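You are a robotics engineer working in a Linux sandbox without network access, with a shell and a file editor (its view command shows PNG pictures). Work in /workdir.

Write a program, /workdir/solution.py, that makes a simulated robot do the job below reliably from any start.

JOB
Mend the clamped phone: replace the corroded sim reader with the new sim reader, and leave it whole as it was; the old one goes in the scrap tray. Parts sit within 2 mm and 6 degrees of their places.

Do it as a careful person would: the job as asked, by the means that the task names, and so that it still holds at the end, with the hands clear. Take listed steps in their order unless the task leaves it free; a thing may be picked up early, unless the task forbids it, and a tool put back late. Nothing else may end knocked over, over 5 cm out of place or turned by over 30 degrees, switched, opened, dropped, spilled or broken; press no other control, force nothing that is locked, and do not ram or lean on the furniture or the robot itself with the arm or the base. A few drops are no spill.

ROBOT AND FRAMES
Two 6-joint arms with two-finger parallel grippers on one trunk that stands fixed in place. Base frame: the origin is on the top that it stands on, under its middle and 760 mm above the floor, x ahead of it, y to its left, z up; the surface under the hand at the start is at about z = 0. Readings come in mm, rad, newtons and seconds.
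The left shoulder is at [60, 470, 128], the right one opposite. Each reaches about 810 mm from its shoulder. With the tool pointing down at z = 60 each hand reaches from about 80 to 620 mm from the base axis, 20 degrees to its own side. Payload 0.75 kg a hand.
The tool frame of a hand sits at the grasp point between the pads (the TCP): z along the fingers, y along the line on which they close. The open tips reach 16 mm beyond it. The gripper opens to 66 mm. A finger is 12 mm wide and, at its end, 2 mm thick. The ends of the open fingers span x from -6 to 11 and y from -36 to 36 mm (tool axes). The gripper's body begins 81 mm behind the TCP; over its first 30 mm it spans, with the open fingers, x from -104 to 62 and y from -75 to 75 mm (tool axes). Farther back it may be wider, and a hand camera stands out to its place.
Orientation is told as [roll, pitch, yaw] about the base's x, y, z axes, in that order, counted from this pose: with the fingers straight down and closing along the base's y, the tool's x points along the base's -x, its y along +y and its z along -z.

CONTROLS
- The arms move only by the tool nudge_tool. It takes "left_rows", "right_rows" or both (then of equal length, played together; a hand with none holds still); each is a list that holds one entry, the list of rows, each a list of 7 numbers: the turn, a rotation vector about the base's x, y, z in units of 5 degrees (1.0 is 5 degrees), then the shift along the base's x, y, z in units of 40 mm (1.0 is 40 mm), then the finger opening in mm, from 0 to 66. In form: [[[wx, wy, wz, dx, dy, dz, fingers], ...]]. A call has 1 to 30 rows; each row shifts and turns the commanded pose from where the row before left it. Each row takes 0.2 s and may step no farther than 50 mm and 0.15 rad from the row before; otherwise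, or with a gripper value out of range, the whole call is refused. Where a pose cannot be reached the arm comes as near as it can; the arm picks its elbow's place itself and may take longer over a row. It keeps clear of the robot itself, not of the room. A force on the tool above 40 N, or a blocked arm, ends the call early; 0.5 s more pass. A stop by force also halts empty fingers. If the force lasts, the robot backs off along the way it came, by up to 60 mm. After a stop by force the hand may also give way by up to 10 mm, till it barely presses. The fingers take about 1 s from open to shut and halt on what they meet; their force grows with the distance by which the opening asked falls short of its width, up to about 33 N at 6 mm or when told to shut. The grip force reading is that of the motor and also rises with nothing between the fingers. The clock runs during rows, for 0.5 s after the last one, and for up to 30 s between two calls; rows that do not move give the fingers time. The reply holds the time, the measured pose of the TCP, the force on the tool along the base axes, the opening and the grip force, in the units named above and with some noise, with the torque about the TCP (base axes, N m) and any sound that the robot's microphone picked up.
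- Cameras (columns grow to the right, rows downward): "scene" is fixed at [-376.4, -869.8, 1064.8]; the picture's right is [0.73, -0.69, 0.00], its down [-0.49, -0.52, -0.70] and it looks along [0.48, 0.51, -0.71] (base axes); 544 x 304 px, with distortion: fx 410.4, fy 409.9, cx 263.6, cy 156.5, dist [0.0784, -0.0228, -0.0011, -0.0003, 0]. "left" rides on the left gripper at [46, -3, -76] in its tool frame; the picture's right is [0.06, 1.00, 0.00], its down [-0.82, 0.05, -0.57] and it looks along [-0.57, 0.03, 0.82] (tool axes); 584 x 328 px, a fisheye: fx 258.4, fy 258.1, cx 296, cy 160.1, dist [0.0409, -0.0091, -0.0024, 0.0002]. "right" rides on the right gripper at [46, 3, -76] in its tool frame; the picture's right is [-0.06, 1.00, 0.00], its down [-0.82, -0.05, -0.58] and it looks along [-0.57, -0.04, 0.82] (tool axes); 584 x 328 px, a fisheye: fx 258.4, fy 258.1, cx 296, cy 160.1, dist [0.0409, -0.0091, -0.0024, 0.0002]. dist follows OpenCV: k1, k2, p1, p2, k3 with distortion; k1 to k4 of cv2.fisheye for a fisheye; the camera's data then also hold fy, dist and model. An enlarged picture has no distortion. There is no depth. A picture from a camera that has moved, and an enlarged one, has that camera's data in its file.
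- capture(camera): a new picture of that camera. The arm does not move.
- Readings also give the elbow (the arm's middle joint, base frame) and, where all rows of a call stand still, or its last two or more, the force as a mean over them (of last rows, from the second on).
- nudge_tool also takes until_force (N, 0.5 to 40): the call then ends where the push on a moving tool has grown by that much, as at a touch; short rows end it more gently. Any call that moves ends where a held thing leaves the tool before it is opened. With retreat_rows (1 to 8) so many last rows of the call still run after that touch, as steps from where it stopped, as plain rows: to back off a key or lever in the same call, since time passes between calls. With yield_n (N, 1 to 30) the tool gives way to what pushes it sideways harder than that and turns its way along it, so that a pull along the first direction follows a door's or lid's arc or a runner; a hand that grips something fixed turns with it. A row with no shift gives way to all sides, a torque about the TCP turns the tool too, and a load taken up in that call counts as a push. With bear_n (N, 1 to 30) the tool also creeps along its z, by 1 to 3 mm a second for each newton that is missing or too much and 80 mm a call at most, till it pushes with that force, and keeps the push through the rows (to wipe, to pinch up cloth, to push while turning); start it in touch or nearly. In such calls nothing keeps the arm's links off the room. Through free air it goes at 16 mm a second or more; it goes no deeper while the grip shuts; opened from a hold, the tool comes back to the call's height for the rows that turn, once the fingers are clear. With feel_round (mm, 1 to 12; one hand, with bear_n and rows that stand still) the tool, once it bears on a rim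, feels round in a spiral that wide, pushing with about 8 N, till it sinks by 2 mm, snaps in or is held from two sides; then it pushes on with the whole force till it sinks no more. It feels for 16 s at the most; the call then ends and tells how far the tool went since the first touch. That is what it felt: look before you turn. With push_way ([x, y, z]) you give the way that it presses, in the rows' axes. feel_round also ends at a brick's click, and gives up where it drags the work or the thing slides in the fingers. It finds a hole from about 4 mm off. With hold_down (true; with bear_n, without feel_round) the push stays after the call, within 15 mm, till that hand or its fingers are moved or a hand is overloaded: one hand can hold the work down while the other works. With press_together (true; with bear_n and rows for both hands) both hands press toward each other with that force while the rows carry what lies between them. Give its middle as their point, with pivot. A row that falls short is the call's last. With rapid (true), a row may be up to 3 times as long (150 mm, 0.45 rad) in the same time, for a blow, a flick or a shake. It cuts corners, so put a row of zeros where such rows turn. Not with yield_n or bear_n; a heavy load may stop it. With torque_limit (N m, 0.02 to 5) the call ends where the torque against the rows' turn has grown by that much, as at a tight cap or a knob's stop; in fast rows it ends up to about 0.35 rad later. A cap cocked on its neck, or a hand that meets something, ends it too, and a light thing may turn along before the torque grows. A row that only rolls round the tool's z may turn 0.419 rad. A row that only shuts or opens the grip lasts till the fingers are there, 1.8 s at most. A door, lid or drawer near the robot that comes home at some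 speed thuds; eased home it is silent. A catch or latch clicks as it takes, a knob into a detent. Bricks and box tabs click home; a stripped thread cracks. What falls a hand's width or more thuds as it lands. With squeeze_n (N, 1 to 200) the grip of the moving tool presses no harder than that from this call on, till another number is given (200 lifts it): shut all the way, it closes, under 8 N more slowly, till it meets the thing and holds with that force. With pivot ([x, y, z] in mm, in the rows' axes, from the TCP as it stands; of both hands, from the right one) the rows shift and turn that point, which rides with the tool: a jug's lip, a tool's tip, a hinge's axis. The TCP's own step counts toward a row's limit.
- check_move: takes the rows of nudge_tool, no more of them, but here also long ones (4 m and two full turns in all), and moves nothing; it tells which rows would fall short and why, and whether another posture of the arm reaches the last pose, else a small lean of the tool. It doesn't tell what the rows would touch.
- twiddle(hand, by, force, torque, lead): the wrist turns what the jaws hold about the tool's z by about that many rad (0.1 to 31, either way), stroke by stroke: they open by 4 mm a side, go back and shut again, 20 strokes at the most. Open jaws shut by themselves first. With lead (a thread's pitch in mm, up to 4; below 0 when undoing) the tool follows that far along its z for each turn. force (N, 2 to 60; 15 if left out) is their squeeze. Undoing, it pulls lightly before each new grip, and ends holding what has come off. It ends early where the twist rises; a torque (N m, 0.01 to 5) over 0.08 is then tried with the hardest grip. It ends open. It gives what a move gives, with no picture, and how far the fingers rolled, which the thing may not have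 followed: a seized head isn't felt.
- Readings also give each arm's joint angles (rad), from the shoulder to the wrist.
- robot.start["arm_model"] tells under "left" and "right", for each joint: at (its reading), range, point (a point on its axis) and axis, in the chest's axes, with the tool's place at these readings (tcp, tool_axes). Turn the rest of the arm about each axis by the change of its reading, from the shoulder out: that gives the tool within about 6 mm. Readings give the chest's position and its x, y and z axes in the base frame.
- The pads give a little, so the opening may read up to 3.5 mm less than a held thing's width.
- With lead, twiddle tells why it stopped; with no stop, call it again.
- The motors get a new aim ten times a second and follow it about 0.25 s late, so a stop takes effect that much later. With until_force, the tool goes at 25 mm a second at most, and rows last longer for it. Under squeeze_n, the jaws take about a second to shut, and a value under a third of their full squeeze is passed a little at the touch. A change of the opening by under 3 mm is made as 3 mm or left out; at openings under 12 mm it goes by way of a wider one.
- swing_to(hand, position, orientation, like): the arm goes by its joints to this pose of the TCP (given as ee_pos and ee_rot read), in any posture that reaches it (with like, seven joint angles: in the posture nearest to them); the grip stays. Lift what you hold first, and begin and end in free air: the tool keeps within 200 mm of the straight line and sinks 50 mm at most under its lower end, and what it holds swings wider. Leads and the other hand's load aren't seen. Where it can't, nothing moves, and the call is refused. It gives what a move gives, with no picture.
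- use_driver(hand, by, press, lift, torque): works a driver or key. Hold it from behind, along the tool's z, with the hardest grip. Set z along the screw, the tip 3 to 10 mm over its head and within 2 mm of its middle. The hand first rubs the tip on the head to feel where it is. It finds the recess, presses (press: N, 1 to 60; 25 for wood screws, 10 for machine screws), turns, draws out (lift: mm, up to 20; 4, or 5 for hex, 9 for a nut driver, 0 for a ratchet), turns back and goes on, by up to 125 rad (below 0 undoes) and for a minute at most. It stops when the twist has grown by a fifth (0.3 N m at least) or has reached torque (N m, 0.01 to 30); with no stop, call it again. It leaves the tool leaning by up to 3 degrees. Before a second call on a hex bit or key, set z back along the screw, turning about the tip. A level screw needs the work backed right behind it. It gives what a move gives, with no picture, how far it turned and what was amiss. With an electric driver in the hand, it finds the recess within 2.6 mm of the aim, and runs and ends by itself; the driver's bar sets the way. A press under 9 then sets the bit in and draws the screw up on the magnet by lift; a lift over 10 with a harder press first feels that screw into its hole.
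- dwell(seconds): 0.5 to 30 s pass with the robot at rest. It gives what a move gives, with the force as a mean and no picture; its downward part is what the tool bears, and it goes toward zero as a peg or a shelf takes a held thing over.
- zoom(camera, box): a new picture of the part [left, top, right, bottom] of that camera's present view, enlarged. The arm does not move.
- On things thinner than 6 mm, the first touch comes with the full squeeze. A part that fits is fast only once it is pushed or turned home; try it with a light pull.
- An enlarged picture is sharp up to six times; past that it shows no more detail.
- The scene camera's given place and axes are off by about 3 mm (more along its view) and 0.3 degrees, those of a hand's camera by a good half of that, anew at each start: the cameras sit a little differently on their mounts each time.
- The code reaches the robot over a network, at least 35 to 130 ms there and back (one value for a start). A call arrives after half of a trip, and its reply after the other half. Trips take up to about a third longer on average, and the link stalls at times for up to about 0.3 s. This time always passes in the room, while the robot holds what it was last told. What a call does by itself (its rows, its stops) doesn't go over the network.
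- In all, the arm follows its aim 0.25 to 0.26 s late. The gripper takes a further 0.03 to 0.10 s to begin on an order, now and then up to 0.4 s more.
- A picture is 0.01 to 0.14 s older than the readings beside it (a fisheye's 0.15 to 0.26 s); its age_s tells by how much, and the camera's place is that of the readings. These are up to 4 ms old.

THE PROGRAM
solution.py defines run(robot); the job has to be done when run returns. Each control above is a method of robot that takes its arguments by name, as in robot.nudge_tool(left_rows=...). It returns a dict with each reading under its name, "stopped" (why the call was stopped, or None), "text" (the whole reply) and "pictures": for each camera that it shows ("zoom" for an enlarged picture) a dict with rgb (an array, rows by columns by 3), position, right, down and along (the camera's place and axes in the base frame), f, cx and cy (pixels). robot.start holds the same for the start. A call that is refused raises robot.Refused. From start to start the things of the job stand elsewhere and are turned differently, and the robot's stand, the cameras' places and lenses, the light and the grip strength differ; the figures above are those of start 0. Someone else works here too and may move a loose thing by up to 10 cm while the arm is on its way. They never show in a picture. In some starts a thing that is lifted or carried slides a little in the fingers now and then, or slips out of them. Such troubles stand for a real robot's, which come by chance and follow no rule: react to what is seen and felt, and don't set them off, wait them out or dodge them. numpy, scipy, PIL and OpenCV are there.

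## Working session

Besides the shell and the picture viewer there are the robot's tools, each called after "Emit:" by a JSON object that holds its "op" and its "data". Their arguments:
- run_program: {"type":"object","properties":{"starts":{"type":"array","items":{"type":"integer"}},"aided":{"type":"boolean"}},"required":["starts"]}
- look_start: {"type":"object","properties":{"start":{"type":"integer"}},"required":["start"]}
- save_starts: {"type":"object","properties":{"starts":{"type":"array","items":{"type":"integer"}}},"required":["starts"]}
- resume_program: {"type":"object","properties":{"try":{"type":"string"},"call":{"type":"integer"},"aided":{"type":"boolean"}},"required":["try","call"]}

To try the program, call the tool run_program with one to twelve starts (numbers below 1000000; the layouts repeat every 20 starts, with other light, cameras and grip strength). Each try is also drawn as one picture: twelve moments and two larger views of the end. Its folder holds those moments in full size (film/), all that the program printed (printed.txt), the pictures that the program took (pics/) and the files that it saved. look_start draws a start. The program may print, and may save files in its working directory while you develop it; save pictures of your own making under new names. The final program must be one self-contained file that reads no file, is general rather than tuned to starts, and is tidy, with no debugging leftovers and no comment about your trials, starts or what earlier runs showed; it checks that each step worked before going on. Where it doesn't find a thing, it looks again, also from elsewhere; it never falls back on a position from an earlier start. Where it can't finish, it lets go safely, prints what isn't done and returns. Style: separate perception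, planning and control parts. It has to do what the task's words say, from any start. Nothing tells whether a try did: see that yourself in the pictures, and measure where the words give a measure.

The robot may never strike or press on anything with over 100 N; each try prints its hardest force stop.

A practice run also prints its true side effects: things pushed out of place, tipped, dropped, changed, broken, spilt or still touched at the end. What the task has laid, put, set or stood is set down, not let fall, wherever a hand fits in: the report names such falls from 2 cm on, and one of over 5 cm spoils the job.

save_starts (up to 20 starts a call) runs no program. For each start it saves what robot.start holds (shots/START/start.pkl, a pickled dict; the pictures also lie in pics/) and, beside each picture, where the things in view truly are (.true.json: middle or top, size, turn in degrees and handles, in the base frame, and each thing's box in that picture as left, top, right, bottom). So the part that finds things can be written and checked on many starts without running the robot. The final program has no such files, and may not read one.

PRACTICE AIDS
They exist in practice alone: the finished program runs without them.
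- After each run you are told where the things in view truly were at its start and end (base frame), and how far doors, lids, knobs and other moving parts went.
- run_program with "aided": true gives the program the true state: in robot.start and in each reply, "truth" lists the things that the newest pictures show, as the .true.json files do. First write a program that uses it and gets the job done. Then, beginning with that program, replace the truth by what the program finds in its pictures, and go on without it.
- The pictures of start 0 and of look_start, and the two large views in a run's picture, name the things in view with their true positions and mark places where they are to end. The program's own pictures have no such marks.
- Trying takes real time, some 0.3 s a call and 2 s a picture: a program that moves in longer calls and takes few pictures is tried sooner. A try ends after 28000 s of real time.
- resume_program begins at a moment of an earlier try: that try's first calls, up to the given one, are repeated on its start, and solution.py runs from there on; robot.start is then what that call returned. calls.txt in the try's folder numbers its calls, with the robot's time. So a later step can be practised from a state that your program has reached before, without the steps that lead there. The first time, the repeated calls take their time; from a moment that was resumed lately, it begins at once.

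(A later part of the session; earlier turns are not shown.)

```bash
cd /workdir && cat src/00_head* src/10_geometry* src/20_tracking*
```

```text
"""Replace the corroded SIM reader of a clamped phone with a new one.

The cover and the battery come off and are laid aside, the old reader goes into the scrap tray, and the new
reader, the battery and the cover are pressed home. The arms' readings are several degrees off, so every
grip and every fit is aimed by matching models of the parts to the hand cameras' pictures.

Lengths are in mm, angles in rad, forces in N; a pose is a 4 x 4 matrix.
"""
from contextlib import suppress
from dataclasses import dataclass
from itertools import product

import cv2
import numpy as np
from scipy.ndimage import gaussian_filter1d
from scipy.spatial.transform import Rotation


# ======================================================================================================
# Geometry
# ======================================================================================================

UP = np.array([0.0, 0.0, 1.0])
POINTING_DOWN = np.diag([-1.0, 1.0, -1.0])


def rot(vector):
    """The rotation matrix of a rotation vector."""
    return cv2.Rodrigues(np.asarray(vector, float))[0]


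def rotvec(matrix):
    return Rotation.from_matrix(matrix).as_rotvec()


def pose(rotation=None, position=(0, 0, 0)):
    result = np.eye(4)
    if rotation is not None:
        result[:3, :3] = rotation
    result[:3, 3] = position
    return result


def flat_pose(x, y, z, yaw):
    return pose(rot(UP * yaw), (x, y, z))


def shift(x=0.0, y=0.0, z=0.0):
    return pose(None, (x, y, z))


def inv(a):
    return pose(a[:3, :3].T, -a[:3, :3].T @ a[:3, 3])


def apply(a, points):
    return np.asarray(points, float) @ a[:3, :3].T + a[:3, 3]


def from_step(step):
    """The pose made of a shift and a rotation vector."""
    return pose(rot(step[3:]), step[:3])


def to_step(a):
    return np.r_[a[:3, 3], rotvec(a[:3, :3])]


def gap(goal, now):
    """The shift and the turn, along the outer axes, that lead from one pose to another."""
    return np.r_[goal[:3, 3] - now[:3, 3], rotvec(goal[:3, :3] @ now[:3, :3].T)]


def moved(a, step):
    return pose(rot(step[3:]) @ a[:3, :3], a[:3, 3] + step[:3])


def yaw_of(a):
    return np.arctan2(a[1, 0], a[0, 0])


def tilt_of(a):
    return np.arccos(np.clip(a[2, 2], -1, 1))


def wrapped(angle, period=2 * np.pi):
    return (angle + period / 2) % period - period / 2


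def unit(vectors):
    return vectors / (np.linalg.norm(vectors, axis=-1, keepdims=True) + 1e-12)


# ======================================================================================================
# Perception: pictures and edge matching
# ======================================================================================================

class View:
    """A picture with its lens, a fisheye or a pinhole. `camera` is its pose as the robot reads it."""

    def __init__(self, picture):
        self.rgb = np.asarray(picture["rgb"], np.float32)
        self.focal = np.array([picture["f"], picture.get("fy", picture["f"])])
        self.centre = np.array([picture["cx"], picture["cy"]])
        self.fisheye = np.array(picture["dist"]) if picture.get("model") == "fisheye" else None
        axes = np.array([picture["right"], picture["down"], picture["along"]]).T
        self.camera = pose(Rotation.from_matrix(axes).as_matrix(), picture["position"])
        self.size = np.array(self.rgb.shape[1::-1])
        self.blind = np.zeros(self.rgb.shape[:2], np.uint8)

    def _stretch(self, angle):
        return 1 + sum(k * angle ** (2 * i + 2) for i, k in enumerate(self.fisheye))

    def project(self, points):
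        points = np.asarray(points, float)
        if self.fisheye is None:
            return points[..., :2] / np.maximum(points[..., 2:], 1e-3) * self.focal + self.centre
        radius = np.maximum(np.hypot(points[..., 0], points[..., 1]), 1e-9)
        angle = np.arctan2(radius, points[..., 2])
        return points[..., :2] * (angle * self._stretch(angle) / radius)[..., None] * self.focal + self.centre

    def rays(self, pixels):
        flat = (np.asarray(pixels, float) - self.centre) / self.focal
        if self.fisheye is None:
            return unit(np.concatenate([flat, np.ones_like(flat[..., :1])], -1))
        radius = np.maximum(np.linalg.norm(flat, axis=-1, keepdims=True), 1e-9)
        angle = radius
        for _ in range(8):
            angle = radius / self._stretch(angle)
        return np.concatenate([flat * np.sin(angle) / radius, np.cos(angle)], -1)

    def colours(self, pixels):
        pixels = np.asarray(pixels, np.float32)
        grid = pixels if pixels.ndim == 3 else pixels[None]
        found = cv2.remap(self.rgb, grid, None, cv2.INTER_LINEAR, borderMode=cv2.BORDER_REPLICATE)
        return found if pixels.ndim == 3 else found[0]

    def shows(self, pixels):
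        """Which pixels lie in the picture and are not covered."""
        inside = np.all((pixels > 3) & (pixels < self.size - 4), axis=-1)
        at = np.clip(np.round(pixels), 0, self.size - 1).astype(int)
        return inside & (self.blind[at[..., 1], at[..., 0]] == 0)

    def cover(self, corners, margin=3):
        """Marks what a convex body, given by its corners in the camera's frame, hides."""
        share = np.linspace(0, 1, 7)[:, None, None, None]
        between = (corners[None, :, None] * share + corners[None, None] * (1 - share)).reshape(-1, 3)
        hull = cv2.convexHull(np.clip(self.project(between[between[:, 2] > 5]), -5000, 5000).astype(np.int32))
        cv2.fillConvexPoly(self.blind, hull, 1)
        cv2.polylines(self.blind, [hull], True, 1, 2 * margin)


class Edges:
    """Samples along a model's edges: place, direction along, direction outward, and the mix of red, green
    and blue that falls off outward."""

    def __init__(self, points, along, outward, tint):
        self.points = np.asarray(points, float).reshape(-1, 3)
        self.along, self.outward, self.tint = (np.broadcast_to(np.asarray(a, float), self.points.shape)
                                               for a in (along, outward, tint))

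    def _arrays(self):
        return self.points, self.along, self.outward, self.tint

    def __len__(self):
        return len(self.points)

    def __getitem__(self, chosen):
        return Edges(*(a[chosen] for a in self._arrays()))

    def __add__(self, other):
        return Edges(*(np.vstack(pair) for pair in zip(self._arrays(), other._arrays())))

    def shifted(self, by):
        return Edges(self.points + by, self.along, self.outward, self.tint)

    def facing(self, eye):
        return ((eye - self.points) * self.outward).sum(1) > 0

    def silhouette(self, eye, foot):
        """Of an upright body's top outline: where a side is in view, its foot bounds the body instead."""
        points = self.points.copy()
        points[self.facing(eye), 2] = foot
        return Edges(points, self.along, self.outward, self.tint)

    def unhidden(self, eye, boxes):
        """The samples whose line of sight passes none of the boxes, each a pair of opposite corners."""
        sight = eye - self.points
        sight = np.where(np.abs(sight) < 1e-9, 1e-9, sight)
        seen = np.ones(len(self), bool)
        for corners in boxes:
            crossings = (np.array(corners, float)[:, None] - self.points) / sight
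            enters, leaves = np.maximum(crossings.min(0).max(1), 0), crossings.max(0).min(1)
            seen &= (leaves - enters) * np.linalg.norm(sight, axis=1) < 0.3
        return self[seen]


def line(start, end, outward, tint, count):
    start, end = np.array(start, float), np.array(end, float)
    share = (np.arange(count)[:, None] + 0.5) / count
    return Edges(start + share * (end - start), unit(end - start), outward, tint)


def arc(x, y, z, radius, tint, count, begin=0.0, sweep=2 * np.pi):
    angles = begin + (np.arange(count) + 0.5) / count * sweep
    outward = np.c_[np.cos(angles), np.sin(angles), np.zeros(count)]
    return Edges(outward * radius + (x, y, z), np.cross(UP, outward), outward, tint)


def rectangle(half_x, half_y, z, tint, counts, x=0.0, y=0.0, radius=0.0):
    """A level outline; `counts` are the samples on a side along x and on a side along y."""
    run_x, run_y = half_x - radius, half_y - radius
    sides = [line((x - run_x, y + s * half_y, z), (x + run_x, y + s * half_y, z), (0, s, 0), tint, counts[0])
             + line((x + s * half_x, y - run_y, z), (x + s * half_x, y + run_y, z), (s, 0, 0), tint, counts[1])
             for s in (-1, 1)]
    if radius > 2:
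        sides += [arc(x + sx * run_x, y + sy * run_y, z, radius, tint, 3, i * np.pi / 2, np.pi / 2)
                  for i, (sx, sy) in enumerate([(1, 1), (-1, 1), (-1, -1), (1, -1)])]
    return sum(sides[1:], sides[0])


@dataclass
class Match:
    """A model's pose in the camera's frame, how sure it is, and how much of the model the picture bears out."""
    pose: np.ndarray
    information: np.ndarray
    agreeing: int
    share: float

    @property
    def worth(self):
        return self.agreeing * self.share


def find_edges(view, at, edges, reach):
    """Seeks each edge across its expected line. Gives the places found, the lines' normals, and which hold."""
    pixels = view.project(apply(at, edges.points))
    tangent = unit(view.project(apply(at, edges.points + 0.1 * edges.along)) - pixels)
    normal = np.c_[tangent[:, 1], -tangent[:, 0]]
    outward = view.project(apply(at, edges.points + 0.1 * edges.outward)) - pixels
    normal *= np.sign((normal * outward).sum(1))[:, None]
    offsets = np.arange(-reach - 3, reach + 3.01, 0.5)
    track = pixels[:, None] + offsets[None, :, None] * normal[:, None]
    profile = sum(view.colours(track + aside * tangent[:, None]) for aside in (-1.5, 0, 1.5)) / 3
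    fall = -2 * gaussian_filter1d((profile * edges.tint[:, None]).sum(-1), 2, axis=1, order=1)
    peaks = np.zeros(fall.shape, bool)
    peaks[:, 1:-1] = (fall[:, 1:-1] >= fall[:, :-2]) & (fall[:, 1:-1] > fall[:, 2:])
    peaks &= view.shows(track) & (np.abs(offsets) <= reach)
    worth = np.where(peaks, fall, 0) * (1 - 0.6 * (offsets / (reach + 3)) ** 2)
    best, rows = np.clip(worth.argmax(1), 1, len(offsets) - 2), np.arange(len(edges))
    before, peak, after = (fall[rows, best + i] for i in (-1, 0, 1))
    offset = offsets[best] + 0.25 * np.clip((before - after) / np.minimum(before - 2 * peak + after, -1e-6), -2, 2)
    in_view = view.shows(pixels)
    return pixels + offset[:, None] * normal, normal, in_view & (worth.max(1) > 2.0), in_view


def match_edges(view, guess, model, spread, reaches):
    """Fits a model's pose to a picture from coarse to fine.

    `model(eye, fine)` gives the edges seen from a place in the model's frame; `spread` tells how far the
    pose may lie from the guess along and about the model's axes; `reaches` are the search widths in pixels.
    """
    at, prior = guess, np.diag(1 / np.square(spread))
    probes = np.diag([1e-2] * 3 + [1e-4] * 3)
    for reach in reaches:
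        edges = model(inv(at)[:3, 3], reach <= 4)
        found, normal, holds, in_view = find_edges(view, at, edges, reach)
        for scale in np.array([2, 2, 1, 1, 1]) * max(reach / 3, 1.0):
            pixels = view.project(apply(at, edges.points))
            miss = ((found - pixels) * normal).sum(1)
            slope = np.array([((view.project(apply(at @ from_step(p), edges.points)) - pixels) * normal).sum(1)
                              / p.sum() for p in probes]).T
            weight = holds / (1 + (miss / scale) ** 2) ** 2 / (0.4 * reach) ** 2
            information = slope.T @ (slope * weight[:, None])
            pull = slope.T @ (weight * miss) + prior @ to_step(inv(at) @ guess)
            at = at @ from_step(np.linalg.solve(information + prior, pull))
    agreeing = holds & (np.abs(miss) < 1.5)
    return Match(at, information, int(agreeing.sum()), agreeing.sum() / max(in_view.sum(), 1))
```

```bash
cd /workdir && cat src/30_models* src/40_finding*
```

```text
# ======================================================================================================
# Perception: models of the things
# ======================================================================================================
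# A thing's frame lies in the middle of its underside, x along its length. The phone's frame lies on the
# bench under its middle, x toward the speaker and the clamp's screw.

RED_FALLS = (1, -1, 0)
GREEN_FALLS = (-0.6, 1.2, -0.6)
ORANGE_FALLS = (1, 0, -1)
YELLOW_FALLS = (0.5, 0.5, -1)
GOLD_FALLS = (1, 0, -0.5)
GOLD_ON_WHITE = (0, 0, -1)
GREY_ON_BLUE = (1.5, 0, -0.5)
BLACK_ON_GREEN = (0, -1.3, 0)
LIGHT_FALLS = (0.4, 0.4, 0.2)
DARK_FALLS = (-0.33, -0.33, -0.33)

BAY = 7.08
PLATE_TOP = 13.4


def finger_edges(opening):
    """The fingers' outline, in the frame of the point between their tips."""
    sides = []
    for s in (-1, 1):
        pad = s * (opening / 2 - 0.05)
        sides.append(line((4, pad, 0), (-4, pad, 0), (0, -s, 0), DARK_FALLS, 12)
                     + line((-5.36, pad + 0.1 * s, -1), (-12.1, pad + 2 * s, -20), (-1, -s, 0), DARK_FALLS, 12)
                     + line((5.19, pad + 2.08 * s, -1), (8.75, pad + 11.1 * s, -20), (1, 0.3 * s, 1), DARK_FALLS, 12))
    return sides[0] + sides[1]


def finger_bodies(opening):
    """The corners of a wedge round each finger, in the same frame."""
    corners = np.array([(x + flare * up, opening / 2 + y + lean * up, -up) for up in (0, 60)
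                        for x, flare in ((5, 0.22), (-5, -0.37)) for y, lean in ((0, 0.09), (1.7, 0.52))])
    return [corners, corners * (1, -1, 1)]


def phone_edges(eye, fine):
    """The clamp and the bare phone."""
    body, screw = ((-56, -24, 13), (56, 24, 24)), ((65, -5, 13), (79, 5, 24))
    blocks = [((-52, -22, 24), (-20, 22, 36)), ((34, -22, 24), (52, 22, 36)),
              ((-20, -21, 24), (-14, 21, 30)), ((28, -21, 24), (34, 21, 30))]
    plate = rectangle(78.15, 36.72, PLATE_TOP, GREY_ON_BLUE, (40, 24))
    edges = plate.unhidden(eye, [body, screw, ((-66, -17.5, 13), (66, 17.5, 25))])
    edges += rectangle(11.45, 9.45, 26.8, BLACK_ON_GREEN, (12, 12), x=BAY).silhouette(eye, 25.05)
    for s in (-1, 1):
        jaw = rectangle(4.6, 16.67, 24.3, ORANGE_FALLS, (3, 12), x=s * 60.65)
        edges += jaw[~jaw.facing(eye) & (jaw.outward[:, 0] * s > -0.5)].unhidden(eye, [body, screw])
        edges += line((-10, s * 20.05, 25.05), (24, s * 20.05, 25.05), (0, s, 0), GREEN_FALLS, 14)
        for x in (-5, 0, 5) if fine else ():
            edges += rectangle(1.05, 0.85, 25.2, GOLD_FALLS, (2, 2), x=BAY + x, y=4 * s)
    return edges.unhidden(eye, blocks) + arc(-42.05, 0, 36.15, 3.68, DARK_FALLS, 14)


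def cover_edges(eye, fine):
    edges = rectangle(56.0, 23.78, 13.9, RED_FALLS, (36, 16), radius=5.8).silhouette(eye, 0.0)
    edges += arc(-42.36, 0, 14.15, 5.05, (0, 0.7, 0.7), 16)
    for i in range(4) if fine else ():
        edges += rectangle(0.57, 6.06, 13.9, (-1, 0, 0), (1, 4), x=41.96 + (i - 1.5) * 2.43)
    return edges


def battery_edges(eye, fine):
    outline = rectangle(27.08, 18.08, 5.8, LIGHT_FALLS, (20, 16))
    edges = outline[~outline.facing(eye)]
    for y in (6.05, 10.1, 14.15):
        edges += rectangle(1.52, 1.24, 5.8, GOLD_ON_WHITE, (2, 3), x=-24.73, y=y)
    return edges


CONTACTS = [(x, y) for x in (-4.8, 0, 4.8) for y in (-2.88, 2.88)]


def new_reader_edges(eye, fine):
    edges = rectangle(9.88, 7.85, 4.55, LIGHT_FALLS, (3, 3) if fine else (12, 12))
    for x, y in CONTACTS:
        edges += rectangle(0.98, 1.68, 4.6, GOLD_ON_WHITE, (2, 3), x=x, y=y)
    return edges


def tray_edges(eye, fine):
    return rectangle(40, 30, 16, YELLOW_FALLS, (28, 22), radius=8.3).silhouette(eye, 14)


def box_corners(half_x, half_y, foot, top):
    return np.array([(x, y, z) for x in (-half_x, half_x) for y in (-half_y, half_y) for z in (foot, top)], float)


# ======================================================================================================
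# Perception: finding things whose place isn't known
# ======================================================================================================

PATTERN_SCALE = 2.0


def flat_view(view, plane, half_x, half_y, scale):
    """A picture redrawn onto a plane, given in the camera's frame, and which of it was in view."""
    x, y = np.meshgrid(*(np.arange(-half * scale, half * scale + 0.5) / scale for half in (half_x, half_y)))
    points = apply(plane, np.dstack([x, y, np.zeros_like(x)]))
    pixels = view.project(points)
    return view.colours(pixels), view.shows(pixels) & (points[..., 2] > 0)


def is_red(r, g, b):
    return (g < 0.63 * r) & (b < 0.63 * r) & (g < b + 0.13 * r) & (r > 60)


def is_yellow(r, g, b):
    return (b < 0.62 * g) & (g > 0.68 * r) & (g < 1.1 * r) & (r > 70)


def is_green(r, g, b):
    return (g > 1.15 * r) & (g > 1.15 * b)


def find_patches(view, plane, reach, has_colour, length, width):
    """Oblong patches of a colour and a size on a plane, best first, as poses in the plane's frame."""
    picture, shown = flat_view(view, plane, reach, reach, 1.0)
    mask = (has_colour(*picture.transpose(2, 0, 1)) & shown).astype(np.uint8)
    mask = cv2.morphologyEx(mask, cv2.MORPH_OPEN, np.ones((3, 3), np.uint8))
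    patches = []
    for outline in cv2.findContours(mask, cv2.RETR_EXTERNAL, cv2.CHAIN_APPROX_SIMPLE)[0]:
        (x, y), sides, angle = cv2.minAreaRect(outline)
        misfit = np.abs(np.log((np.sort(sides) + 1) / (width, length))).max()
        if misfit < 0.35 and cv2.contourArea(outline) > 0.7 * sides[0] * sides[1]:
            yaw = np.radians(angle + (90 if sides[1] > sides[0] else 0))
            patches.append((misfit, flat_pose(x - reach, y - reach, 0, yaw)))
    return [place for _, place in sorted(patches, key=lambda patch: patch[0])]


def find_pattern(view, plane, reach, pattern):
    """The pose on a plane at which a pattern fits the picture best, and how well it does."""
    picture, shown = flat_view(view, plane, reach, reach, PATTERN_SCALE)
    picture = cv2.GaussianBlur(picture, (0, 0), 0.8) * shown[..., None]
    picture += np.random.default_rng(0).normal(0, 3, picture.shape).astype(np.float32)
    pattern, middle = cv2.GaussianBlur(pattern, (0, 0), 0.8), reach * PATTERN_SCALE
    best = (-1.0, None)
    for degrees in np.arange(0, 360, 5 if pattern.shape[1] > 50 else 9):
        turned = cv2.warpAffine(picture, cv2.getRotationMatrix2D((middle, middle), float(degrees), 1),
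                                picture.shape[1::-1], borderMode=cv2.BORDER_REFLECT)
        _, score, _, corner = cv2.minMaxLoc(cv2.matchTemplate(turned, pattern, cv2.TM_CCOEFF_NORMED))
        place = (np.array(corner) + (np.array(pattern.shape[1::-1]) - 1) / 2 - middle) / PATTERN_SCALE
        place = flat_pose(0, 0, 0, np.radians(degrees)) @ shift(*place)
        if score > best[0] and np.abs(place[:2, 3]).max() < reach:
            best = (score, place)
    return best


def new_reader_pattern():
    """The new reader's top: gold contacts on bright metal."""
    x, y = np.meshgrid(*(np.arange(-half * PATTERN_SCALE, half * PATTERN_SCALE + 0.5) / PATTERN_SCALE
                         for half in (9, 7)))
    gold = sum((np.abs(x - at_x) < 0.98) & (np.abs(y - at_y) < 1.68) for at_x, at_y in CONTACTS)
    return np.where(gold[..., None], (150, 115, 55), (200, 195, 190)).astype(np.float32)


def edges_of_pattern(picture, scale, z, count=90):
    """Makes a model of the sharpest edges in a picture of a thing's top."""
    slopes = np.stack([cv2.Sobel(cv2.GaussianBlur(picture, (0, 0), 1), -1, *way) for way in ((1, 0), (0, 1))], -2)
    strength = np.linalg.norm(slopes, axis=(-2, -1))
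    strength[:3] = strength[-3:] = strength[:, :3] = strength[:, -3:] = 0
    peaks = np.argwhere((strength == cv2.dilate(strength, np.ones((3, 3)))) & (strength > 0))
    rows, columns = peaks[np.argsort(-strength[tuple(peaks.T)])[:count]].T
    across, _, tint = np.linalg.svd(slopes[rows, columns])
    outward = np.c_[across[:, :, 0], np.zeros(len(rows))]
    places = (np.c_[columns, rows] - (np.array(picture.shape[1::-1]) - 1) / 2) / scale
    return Edges(np.c_[places, np.full(len(rows), z)], np.cross(UP, outward), outward, -tint[:, 0])
```

```bash
cd /workdir && cat src/50_arm* src/55_eyes*
```

```text
# ======================================================================================================
# Control: one arm
# ======================================================================================================

TIP = shift(4, 0, 16)
OPEN = 66.0
TURNING_JOINTS = [0, 1, 3, 4, 5, 6]
SHOULDER, ELBOW, ROLL = 1, 2, 5
DEAD_BAND = np.array([3.5, 15.0, 4.0, 1.5, 1.5, 2.0]) * 1e-3
GIVE = np.array([1.0, 1.0, 2.0, 11.0, 11.0, 0.0])
RUN_UP = np.array([9.0, -52.0, 28.0, 4.0, -26.0, 8.0]) * 1e-3
RUN_IN = (1.0, 1.0, 0.6, 0.35, 0.18, 0.08, 0.03, 0.0)
STRAIGHTEST_ELBOW = 0.45


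class Setback(Exception):
    """A step went wrong in a way that another attempt may mend."""


class GiveUp(Exception):
    """The job can't be finished."""


class Chain:
    """An arm's kinematics as the robot tells them, from its joints to the point between the finger tips."""

    def __init__(self, start, side):
        model = start["arm_model"][side]
        chest = pose(np.array(start["chest axes"]).T, start["chest position"])
        self.rest = np.array(model["at"])[TURNING_JOINTS]
        self.ranges = np.array(model["range"])[TURNING_JOINTS]
        self.points = apply(chest, model["point"])[TURNING_JOINTS]
        self.axes = unit(np.array(model["axis"])[TURNING_JOINTS] @ chest[:3, :3].T)
        axes = Rotation.from_matrix(np.array(model["tool_axes"]).T).as_matrix()
        self.rest_tip = chest @ pose(axes, model["tcp"]) @ TIP

    def _links(self, joints):
        links = [np.eye(4)]
        for axis, point, angle in zip(self.axes, self.points, joints - self.rest):
            turn = rot(axis * angle)
            links.append(links[-1] @ pose(turn, point - turn @ point))
        return links

    def forward(self, joints):
        return self._links(joints)[-1] @ self.rest_tip

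    def jacobian(self, joints):
        links = self._links(joints)
        tip = (links[-1] @ self.rest_tip)[:3, 3]
        axes = np.array([link[:3, :3] @ axis for link, axis in zip(links, self.axes)])
        points = np.array([apply(link, point) for link, point in zip(links, self.points)])
        return np.vstack([np.cross(axes, tip - points).T, axes.T])

    def inverse(self, goal, joints):
        joints, weights = np.array(joints), np.array([1, 1, 1, 200, 200, 200.0])
        for _ in range(60):
            miss = gap(goal, self.forward(joints)) * weights
            if np.linalg.norm(miss) < 1e-3:
                break
            slope = self.jacobian(joints) * weights[:, None]
            step = np.linalg.solve(slope.T @ slope + np.eye(6), slope.T @ miss)
            joints += step * min(1, 0.3 / np.abs(step).max())
        joints[ROLL] = wrapped(joints[ROLL])
        return joints


class Arm:
    """Moves the point between one hand's finger tips to true poses, in spite of friction and joint offsets.

    Friction lets each joint lag behind its aim by up to its dead band; `slack` is that lag at present, and
    `lead` is how far the aims must lie from the joints' goals in a landing.
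    """

    def __init__(self, robot, side):
        self.robot, self.side = robot, side
        self.chain = Chain(robot.start, side)
        self.reading = robot.start
        self.offsets = np.zeros(6)
        self.command = pose(POINTING_DOWN, self.read("ee_pos")) @ TIP
        self.slack, self.lead, self.landings = np.zeros(6), np.zeros(6), 0
        self.opening = OPEN
        self.sounds = ""
        self.settled = True

    def _note(self, reply):
        self.reading = reply
        self.sounds += str(reply.get("heard", ""))

    def read(self, name):
        return np.array(self.reading[f"{self.side}_{name}"])

    @property
    def width(self):
        return float(self.read("gripper_width"))

    @property
    def read_tip(self):
        return pose(Rotation.from_euler("xyz", self.read("ee_rot")).as_matrix() @ POINTING_DOWN,
                    self.read("ee_pos")) @ TIP

    @property
    def joints(self):
        """The joint readings, refined by the finer reading of the pose."""
        coarse = self.read("joint angles")[TURNING_JOINTS]
        weights = 1 / np.array([0.2] * 3 + [4e-4] * 3)
        slope = self.chain.jacobian(coarse) * weights[:, None]
        miss = gap(self.read_tip, self.chain.forward(coarse)) * weights
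        return coarse + np.linalg.solve(slope.T @ slope + np.eye(6) / 6e-4 ** 2, slope.T @ miss)

    def correction(self, joints, offsets):
        """What turns a pose that is read at these joint readings into the true one."""
        return self.chain.forward(joints + offsets) @ inv(self.chain.forward(joints))

    @property
    def tip(self):
        return self.correction(self.joints, self.offsets) @ self.read_tip

    def joints_for(self, goal):
        return self.chain.inverse(goal, self.joints + self.offsets) - self.offsets

    def reaches(self, goal, spare=0.05):
        """Whether the arm gets to a pose, with so much to spare in each joint and more in the elbow."""
        joints = self.joints_for(goal)
        low, high = self.chain.ranges.T
        return bool(np.linalg.norm(gap(goal, self.chain.forward(joints + self.offsets))) < 0.1
                    and joints[ELBOW] > STRAIGHTEST_ELBOW + 5 * spare
                    and np.all((joints > low + spare) & (joints < high - spare)))

    @property
    def aim(self):
        return self.chain.inverse(self.command, self.joints)

    def _rows(self, start, end, row_mm):
        """Rows between two commanded poses. The robot rounds each shift to 0.1 mm, so they keep to that grid."""
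        start, end = start @ inv(TIP), end @ inv(TIP)
        step = gap(end, start)
        count = int(max(1, np.ceil(np.linalg.norm(step[:3]) / row_mm), np.ceil(np.linalg.norm(step[3:]) / 0.14)))
        shifts = np.diff(np.round(np.linspace(start[:3, 3], end[:3, 3], count + 1), 1), axis=0)
        return [[float(v) for v in (*np.degrees(step[3:]) / 5 / count, *by / 40, self.opening)] for by in shifts]

    def send(self, *aims, still=4, row_mm=25.0, **options):
        """Takes the command along straight lines through these joint aims."""
        path = [self.command, *map(self.chain.forward, aims)]
        rows = [row for start, end in zip(path, path[1:]) for row in self._rows(start, end, row_mm)]
        rows += [[0, 0, 0, 0, 0, 0, float(self.opening)]] * still
        before, self.settled = self.aim - self.joints, still >= 6
        for first in range(0, len(rows), 30):
            try:
                self._note(self.robot.nudge_tool(**{f"{self.side}_rows": [rows[first:first + 30]]}, **options))
            except self.robot.Refused as refusal:
                raise Setback(f"a move of the {self.side} arm was refused: {refusal}")
            if self.reading["stopped"]:
                break
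        self.command = path[-1]
        if self.reading["stopped"] or "now the measured one" in self.reading["text"]:
            self.command, self.landings = self.read_tip, 0
        self.slack = np.clip(self.slack + self.aim - self.joints - before, -DEAD_BAND, DEAD_BAND)
        if self.reading["stopped"]:
            raise Setback(f"the {self.side} arm was stopped: {self.reading['stopped']}")

    def step_to(self, goal):
        """One coarse move to a true pose, which first takes up the slack of every joint."""
        joints = self.joints
        turn = self.joints_for(goal) - joints
        aim = self.aim + DEAD_BAND * np.sign(turn) - self.slack
        halfway = [aim + turn / 2] if abs(turn[ROLL]) > 2 else []
        self.send(aim, *halfway, aim + turn)
        turned = np.abs(self.joints - joints) > 0.02
        self.slack[turned], self.landings = (DEAD_BAND * np.sign(turn))[turned], 0

    def land(self, goal):
        """One fine move. A short run-up brings each joint in from the same side every time, the tip from above."""
        slack = -DEAD_BAND * np.sign(RUN_UP)
        if not self.landings:
            self.lead = self.aim - self.joints - self.slack + slack
        aim = self.joints_for(goal) + self.lead
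        lifted = aim + RUN_UP * (np.arange(6) == SHOULDER)
        self.send(lifted, *(aim + RUN_UP * share for share in RUN_IN), still=6)
        self.slack, self.landings = slack, self.landings + 1
        self.lead += (aim - self.joints - self.lead) / min(self.landings, 2.5)

    def go_to(self, goal, within=6.0, height_within=None, tries=6):
        """Moves till the tip is that near a true pose, sideways and in height. Tells whether it is."""
        if not self.reaches(goal, spare=0.0):
            raise Setback(f"the {self.side} hand can't reach there")
        for left in range(tries, -1, -1):
            miss = gap(goal, self.tip)
            if (np.hypot(*miss[:2]) < within and abs(miss[2]) < (height_within or within)
                    and np.linalg.norm(miss[3:]) < 0.015 + within * 0.005 and (self.landings or within > 3)):
                return True
            near = np.hypot(*miss[:2]) < 12 and abs(miss[2]) < 35 and np.linalg.norm(miss[3:]) < 0.15
            if left:
                (self.land if near and within <= 3 else self.step_to)(goal)
        return False

    def _upward(self, wrist):
        """The joint turns that lift the tip straight up by 1 mm; `wrist` weighs the wrist's part in them."""
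        slope = self.chain.jacobian(self.joints + self.offsets)[:3]
        weighted = slope.T * np.array([1, 1, 1, wrist, wrist, 0])[:, None]
        return weighted @ np.linalg.solve(slope @ weighted, UP)

    def poised_over(self, goal, height):
        """The pose from which sinking by that height leads to a goal."""
        return self.chain.forward(self.joints_for(goal) + self.offsets + self._upward(0) * height)

    def sink(self, depth):
        """Goes straight down after a landing, with no joint turning back."""
        steps = np.linspace(0, depth, 3 + int(depth / 2))[1:]
        self.send(*(self.aim - self._upward(0) * steps[:, None]))

    def pull(self, height):
        """Goes straight up, sharing the load between the shoulder and the elbow."""
        upward = self._upward(12)
        slack = np.where(np.abs(upward) > 2e-4, DEAD_BAND * np.sign(upward), self.slack)
        aim = self.aim + slack - self.slack
        self.send(aim, aim + upward * height / 2, aim + upward * height, still=3)
        self.slack, self.landings = slack, 0

    def bear(self, force, **options):
        """Pushes straight down with a force. The joints give under it, so the command has to go down at a slant."""
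        slope = self.chain.jacobian(self.joints + self.offsets)[:3]
        way = -unit(slope @ (GIVE * slope[2]))
        self.send(still=10, bear_n=float(max(1.0, force * -way[2])), push_way=way.tolist(), **options)
        self.landings = 0

    def feel_round(self, width):
        """Lets what it holds seek its way down in a spiral. The robot tells the end of that as a stop."""
        with suppress(Setback):
            self.send(still=10, bear_n=8, push_way=[0, 0, -1], feel_round=width)
        self.landings = 0

    def settle(self):
        if not self.settled:
            self._note(self.robot.dwell(seconds=0.6))
            self.settled = True

    def set_fingers(self, opening):
        self.opening = opening
        self.send()


# ======================================================================================================
# Perception: the hand cameras, and the arms' calibration
# ======================================================================================================

OFFSET_SPREAD = np.radians([1.0, 1.0, 1.0, 2.5, 2.5, 2.5])


class Eye:
    """The camera on one hand. `mount` is the true pose of the finger tips in its frame."""

    def __init__(self, arm):
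        self.arm = arm
        self.lens = View(arm.robot.start["pictures"][arm.side])
        self.read_mount = inv(self.lens.camera) @ arm.read_tip
        self.mount = self.read_mount

    def camera_of(self, view, offsets=None):
        """The true pose from which a picture was taken, by the arm's readings, which are steadier than its own."""
        offsets = self.arm.offsets if offsets is None else offsets
        return self.arm.correction(view.joints, offsets) @ view.read_tip @ inv(self.mount)

    def _take(self, control, key, fingers, **options):
        """Pictures lag behind the readings, so the arm comes to rest first."""
        self.arm.settle()
        view = View(control(camera=self.arm.side, **options)["pictures"][key])
        view.joints, view.read_tip = self.arm.joints, self.arm.read_tip
        for body in finger_bodies(self.arm.width) if fingers else ():
            view.cover(apply(self.mount, body))
        return view

    def wide(self):
        return self._take(self.arm.robot.capture, self.arm.side, True)

    def close_up(self, points, fingers=True):
        """An enlarged picture of the given points of the room."""
        pixels = self.lens.project(apply(self.mount @ inv(self.arm.tip), points))
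        low = np.clip(pixels.min(0) - 4, 0, self.lens.size - 60)
        high = np.clip(pixels.max(0) + 4, low + 60, self.lens.size)
        return self._take(self.arm.robot.zoom, "zoom", fingers, box=[float(v) for v in (*low, *high)])

    def find_fingers(self):
        """Measures where the finger tips are, as the camera's given place is some mm off. Tells whether it did."""
        edges = finger_edges(self.arm.width)
        view = self.close_up(apply(self.arm.tip, box_corners(14, self.arm.width / 2 + 10, -12, 3)), fingers=False)
        matches = [match_edges(view, self.read_mount @ shift(*by), lambda eye, fine: edges,
                               (3, 3, 3, 0.002, 0.002, 0.002), (16, 12, 8, 4, 3))
                   for by in product((-3, 0, 3), repeat=3)]
        match = max(matches, key=lambda match: match.worth)
        clear = match.share > 0.85 and match.agreeing > 0.8 * len(edges)
        if clear:
            self.mount = match.pose
        return clear


class Survey:
    """A Kalman filter for the phone's place and both arms' joint offsets, fed with every picture of the phone."""

    def __init__(self, arms):
        self.arms = arms
        self.state = np.zeros(15)
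        self.covariance = np.diag(np.r_[1e3, 1e3, 3.0, OFFSET_SPREAD, OFFSET_SPREAD] ** 2)
        self.place_drift = np.array([0.1, 0.1, 0.0005])

    def expect_jolts(self):
        self.place_drift = np.array([2.0, 2.0, 0.015])

    def add(self, eye, view, match):
        own = 3 + 6 * self.arms.index(eye.arm) + np.arange(6)
        noise = np.linalg.inv(match.information + np.eye(6) * 1e-6) + np.diag([0.3] * 3 + [0.002] * 3) ** 2

        def miss_and_slope(state):
            misses = [to_step(inv(eye.camera_of(view, probed[own]) @ match.pose) @ flat_pose(*probed[:2], 0, probed[2]))
                      for probed in [state, *(state + np.eye(15) * 1e-5)]]
            return misses[0], (np.array(misses[1:]) - misses[0]).T / 1e-5

        self.covariance[:3, :3] += np.diag(self.place_drift ** 2)
        self.covariance[own, own] += 4e-4 ** 2
        miss, slope = miss_and_slope(self.state)
        surprising = miss @ np.linalg.solve(slope @ self.covariance @ slope.T + noise, miss) > 30
        if surprising or self.covariance[2, 2] > 1:
            seen = eye.camera_of(view) @ match.pose
            self.state[:3] = seen[0, 3], seen[1, 3], yaw_of(seen)
            self.covariance[:3, :3] += np.diag([100, 100, 0.5]) ** 2
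        state = self.state
        for _ in range(3):
            miss, slope = miss_and_slope(state)
            gain = self.covariance @ slope.T @ np.linalg.inv(slope @ self.covariance @ slope.T + noise)
            state = self.state - gain @ (miss + slope @ (self.state - state))
        self.state = state
        self.covariance = self.covariance - gain @ slope @ self.covariance
        self.covariance = (self.covariance + self.covariance.T) / 2
        for arm, offsets in zip(self.arms, state[3:].reshape(2, 6)):
            arm.offsets = offsets.copy()
```

```bash
cd /workdir && cat src/60_things* src/70_planning*
```

```text
# ======================================================================================================
# Perception: where the things are
# ======================================================================================================

# How far a pose may lie from its guess, along and about the thing's own axes.
UNCALIBRATED = (8, 8, 12, 0.06, 0.06, 0.1)
ROUGH = (4, 4, 6, 0.02, 0.02, 0.08)
KNOWN = (2.5, 2.5, 2, 0.008, 0.008, 0.03)
ASKEW = (2, 2, 3, 0.1, 0.1, 0.06)
GRIPPED = (2, 0.7, 1.5, 0.025, 0.08, 0.02)
SLID = (5, 0.7, 4, 0.025, 0.25, 0.02)


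class Thing:
    """Something on the bench, known by a model of its edges, and sought by its colour or by its top's pattern."""

    def __init__(self, name, size, edges, colour=None, pattern=None):
        self.name, self.size, self.edges, self.colour, self.pattern = name, np.array(size), edges, colour, pattern
        self.pose, self.lost = None, True

    def corners(self, margin=0.0):
        return box_corners(*self.size[:2] / 2 + margin, 0, self.size[2])

    def guesses(self, view, camera, around):
        """Poses that the thing may have, near a given one, by a picture."""
        top = self.size[2]
        if self.colour:
            plane = shift(*around[:3, 3] + UP * 0.8 * top)
            places = find_patches(view, inv(camera) @ plane, 250, self.colour, *self.size[:2])
            return [plane @ place @ flat_pose(0, 0, -0.8 * top, turn) for place in places[:2]
                    for turn in np.arange(4) * np.pi / 2]
        planes = [shift(*around[:2, 3], z) for z in (7, 20, 33)]
        found = [(*find_pattern(view, inv(camera) @ plane, 75, self.pattern), plane) for plane in planes]
        return [plane @ place @ shift(z=-top) for score, place, plane in sorted(found, key=lambda f: -f[0])
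                if score > 0.45]

    def match(self, view, guess, spread, least=35):
        """Fits the model to a picture, starting from a guess in the camera's frame. None if it doesn't fit."""
        widest = np.clip(1.5 * spread[0] * view.focal[0] / np.linalg.norm(guess[:3, 3]), 8, 40)
        reaches = [*np.round(np.geomspace(widest, 5, 5)), 4, 3]
        best = None
        for x, y, first in ((0, 0, 0), (0, 0, 3), (1, 0, 1), (-1, 0, 1), (0, 1, 1), (0, -1, 1)):
            match = match_edges(view, guess @ shift(x * spread[0], y * spread[1]), self.edges, spread, reaches[first:])
            if best is None or match.worth > best.worth:
                best = match
            if best.share > 0.9:
                break
        return best if best.share > 0.62 and best.agreeing >= least else None


class Part(Thing):
    """A part of the phone. `seat` is its pose in the phone's frame and `grip_at` the place of the finger tips on it.
    On its way into the seat, it first meets the phone at the height `lead_in`, and is guided from `guided` on."""

    def __init__(self, name, size, edges, seat, grip_at, lead_in, guided, free_play, clicks, either_way=False,
                 **looks):
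        super().__init__(name, size, edges, **looks)
        self.seat, self.grip_at, self.lead_in, self.guided = shift(*seat), shift(*grip_at), lead_in, guided
        self.free_play, self.clicks, self.either_way = free_play, clicks, either_way
        self.disturbed, self.failed_grips = False, 0

    def learn_looks(self, view, at):
        """Keeps the pattern of its top, seen at a pose in the camera's frame, to know it by later."""
        half, top = np.floor(self.size[:2] / 2 - 0.9), at @ shift(z=self.size[2])
        fine = flat_view(view, top, *half, 6.0)[0]
        self.pattern = cv2.GaussianBlur(fine, (0, 0), 1.2)[::3, ::3].copy()
        if self.edges is None:
            edges = edges_of_pattern(fine, 6.0, self.size[2])
            self.edges = lambda eye, fine: edges


class Phone(Thing):
    """The phone in its clamp. `stack` holds the parts that are in it, from the bottom up."""

    def __init__(self, stack, spare):
        super().__init__("phone", (156, 74, 38), self._edges)
        self.stack, self.parts = stack, [*stack, spare]

    def note_removal(self, part):
        self.stack = [other for other in self.stack if other is not part]

    def _box(self, part):
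        seated = part in self.stack and not part.disturbed
        corners = apply(part.seat, part.corners(0.2)) if seated else apply(inv(self.pose) @ part.pose, part.corners(1))
        return corners.min(0) - 0.5 * UP, corners.max(0) + 0.5 * UP

    def _edges(self, eye, fine):
        loose = [self._box(part) for part in self.parts if part not in self.stack and part.pose is not None]
        edges = phone_edges(eye, fine).unhidden(eye, [self._box(part) for part in self.stack])
        top = self.stack[-1] if self.stack else None
        if top and top.edges and not top.disturbed:
            edges += top.edges(eye - top.seat[:3, 3], fine).shifted(top.seat[:3, 3])
        return edges.unhidden(eye, loose)

    def guesses(self, view, camera, around):
        if self.stack and self.stack[-1].size[0] > 50:
            top = self.stack[-1]
            return [guess @ inv(top.seat) for guess in top.guesses(view, camera, around @ top.seat)]
        plane = shift(*around[:2, 3], 25)
        return [plane @ place @ flat_pose(0, 0, -25, turn) @ shift(-BAY)
                for place in find_patches(view, inv(camera) @ plane, 250, is_green, 42, 40)[:1]
                for turn in np.arange(4) * np.pi / 2]


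class Hand:
    """An arm, its camera, and the part that it holds; `hold` is that part's pose in the frame of the tip."""

    def __init__(self, robot, side):
        self.arm = Arm(robot, side)
        self.eye = Eye(self.arm)
        self.own_end = 1 if side == "right" else -1
        self.held, self.hold, self.hold_known = None, None, False

    @property
    def held_pose(self):
        return self.arm.tip @ self.hold

    @property
    def has_lost_part(self):
        return bool(self.held) and self.arm.width < self.held.size[1] - 4


class Sight:
    """Looks at things with a hand's camera, from where the hand is."""

    def __init__(self, phone, hands):
        self.phone = phone
        self.survey = Survey([hand.arm for hand in hands])

    def picture(self, hand, points):
        """A close-up of these points. What the hand holds is measured in it, and then masked."""
        part = hand.held
        if part:
            points = [*points, *apply(hand.held_pose, part.corners())]
        view = hand.eye.close_up(points)
        if part:
            guess = hand.eye.mount @ hand.hold
            match = part.match(view, guess, GRIPPED) or part.match(view, guess, SLID)
            hand.hold_known = bool(match)
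            hand.hold = inv(hand.eye.mount) @ match.pose if match else hand.hold
            view.cover(apply(hand.eye.mount @ hand.hold, part.corners(0.3)))
        return view

    def measure(self, hand, view, thing, guesses, spread):
        """Sets a thing's pose by the guess that a picture bears out best, if it bears out any."""
        matches = [thing.match(view, inv(hand.eye.camera_of(view)) @ guess, spread) for guess in guesses]
        match = max(filter(None, matches), key=lambda match: match.worth, default=None)
        if match:
            if thing is self.phone:
                self.survey.add(hand.eye, view, match)
            thing.pose, thing.lost = hand.eye.camera_of(view) @ match.pose, False
        return bool(match)

    def check(self, hand, thing, spread=KNOWN):
        """A picture that shows a thing at about its last pose, which is set anew; None if it isn't there."""
        view = self.picture(hand, apply(thing.pose, thing.corners(2 * spread[0] + 3)))
        return view if self.measure(hand, view, thing, [thing.pose], spread) else None

    def confirms(self, hand, thing):
        """Whether the little that shows of a thing is still about where it was."""
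        view = self.picture(hand, apply(thing.pose, thing.corners(8)))
        guess = inv(hand.eye.camera_of(view)) @ thing.pose
        match = thing.match(view, guess, KNOWN, least=18)
        return bool(match) and np.hypot(*to_step(inv(guess) @ match.pose)[:2]) < 4.5

    def spot(self, hand, thing, around, spread=ROUGH):
        """Seeks a thing anywhere in view round a pose."""
        view = hand.eye.wide() if thing.colour or thing is self.phone else \
            self.picture(hand, apply(shift(*around[:2, 3]), box_corners(70, 70, 0, 30)))
        guesses = thing.guesses(view, hand.eye.camera_of(view), around)
        while guesses:
            near = [np.linalg.norm((guess - guesses[0])[:2, 3]) < 15 for guess in guesses]
            view = self.picture(hand, apply(guesses[0], thing.corners(10)))
            if self.measure(hand, view, thing, [guess for guess, is_near in zip(guesses, near) if is_near], spread):
                return True
            guesses = [guess for guess, is_near in zip(guesses, near) if not is_near]
        return False


# ======================================================================================================
# Planning
# ======================================================================================================

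CLEAR_HEIGHT = 46.0
HOLDER_AT, HOLDER_LEAN, HOLDER_OPENING = -38.0, -0.78, 59.0


def upright(thing_pose):
    return flat_pose(*thing_pose[:3, 3], yaw_of(thing_pose))


def raised(a, by):
    return shift(z=by) @ a


def hand_pose(place, turn=0.0, lean=0.0):
    """The tip at a place, closing along its y. With no turn the camera is on its -x side; a negative lean tips
    the hand toward the camera's side."""
    return place @ pose(rot(UP * turn) @ POINTING_DOWN @ rot([0, lean, 0]))


def home_turn(hand):
    """The turn, in the phone's frame, that puts a hand's camera on the side of its own shoulder."""
    return np.pi if hand.own_end > 0 else 0.0


def viewpoint(hand, target, distance, swing=0.0):
    """A pose within reach from which the hand's camera sees a point, just clear of the finger tips."""
    in_tip_frame = inv(hand.eye.mount)[:3, 3] + distance * np.array([-np.sin(0.34), 0, np.cos(0.34)])
    turn = hand.own_end * (np.pi / 2 - swing)
    for lean in np.arange(-0.1, -0.8, -0.1):
        goal = hand_pose(shift(*target), turn, lean) @ shift(*-in_tip_frame)
        if hand.arm.reaches(goal):
            break
    return goal


def resting_pose(hand, phone):
    return hand_pose(flat_pose(290, phone.pose[1, 3] - hand.own_end * 240, 180, 0), hand.own_end * np.pi / 2)


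def holder_pose(phone, height):
    """The left hand leans away from the right one and stands astride the phone, on the clamp's plate."""
    return hand_pose(upright(phone.pose) @ shift(HOLDER_AT, 0, PLATE_TOP + 3.5 + height), 0, HOLDER_LEAN)


def spots_aside(phone, part):
    """Places on the bench between the phone and the robot; long parts go toward the right, short ones left."""
    wanted = np.interp(part.size[0], (20, 54, 112), (-80, 10, 125))
    places = [(x, y) for x in range(-130, 171, 5) for y in (-100, -115, -130, -145, -160)]
    places.sort(key=lambda place: np.hypot(place[0] - wanted, place[1] + 100))
    frame = flat_pose(*phone.pose[:2, 3], 0, yaw_of(phone.pose))
    return [frame @ shift(x, y) for x, y in places]


def clearance(part, at, other):
    """About the gap between a part at a pose and another thing."""
    between = other.pose[:2, 3] - at[:2, 3]
    return max(abs(between @ axis) - sum(np.abs(axis @ where[:2, :2]) @ thing.size[:2] / 2
                                         for thing, where in ((part, at), (other, other.pose)))
               for axis in (*at[:2, :2].T, *other.pose[:2, :2].T))


def search_views(hand, around):
    """Viewpoints within reach that together cover the bench round a pose, each with the place that it looks at."""
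    for x, y, swing in ((0, 0, 0), (0, 0, 0.8), (-80, 0, 0.4), (0, 90, 0.4), (0, -90, 0.4), (80, 0, 0.4),
                        (-80, 90, 0.4), (-80, -90, 0.4), (70, 90, 0.4), (70, -90, 0.4)):
        place = shift(x, y) @ around
        goal = viewpoint(hand, (*place[:2, 3], 20), 210, swing)
        if hand.arm.reaches(goal):
            yield goal, place


def choose_grip(part, hands, destinations):
    """A hand and its turn for taking a part, such that it can go on to the first destination that allows it."""
    for destination in destinations:
        for hand in hands:
            for turn in (home_turn(hand), home_turn(hand) + np.pi):
                if all(hand.arm.reaches(raised(hand_pose(upright(at) @ part.grip_at, turn), 25))
                       for at in (part.pose, destination)):
                    return hand, turn
    raise GiveUp(f"the {part.name} is out of reach")


def can_bring(hand, destination):
    """Whether a hand holds its part squarely enough, and reaches far enough, to put it at a pose."""
    goal, grip = destination @ inv(hand.hold), inv(hand.hold)[:3, 3] - hand.held.grip_at[:3, 3]
    return (hand.hold_known and tilt_of(goal) > np.pi - 0.15 and abs(grip[0]) < 0.2 * hand.held.size[0]
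            and hand.arm.reaches(raised(goal, 25), spare=0.02))


def lies_in_seat(part, phone):
    """Whether a part is in its seat, if not yet all the way down."""
    error = to_step(inv(phone.pose @ part.seat) @ part.pose)
    return (np.hypot(*error[:2]) < 1.7 and abs(error[5]) < 0.07
            and np.abs(error[3:5] * part.size[1::-1] / 2).max() < 2.6)


def may_stick(part, at, phone):
    """Whether a part at a pose is so deep in its seat that lifting it might lift the phone, too."""
    error = to_step(inv(phone.pose @ part.seat) @ at)
    return np.hypot(*error[:2]) < 4 and error[2] < part.guided + 1 and abs(error[5]) < 0.1


def displaced(a, phone, by):
    """A pose shifted along the phone's axes."""
    return shift(*phone.pose[:3, :3] @ by) @ a


def place_in_tray(tray, phone):
    return upright(tray.pose) @ flat_pose(0, 0, 4, wrapped(yaw_of(phone.pose) - yaw_of(tray.pose)))


def lies_in_tray(part, tray):
    place = (inv(tray.pose) @ part.pose)[:3, 3]
    return bool(np.all(np.abs(place[:2]) < tray.size[:2] / 2 - 8) and place[2] < 10)
```

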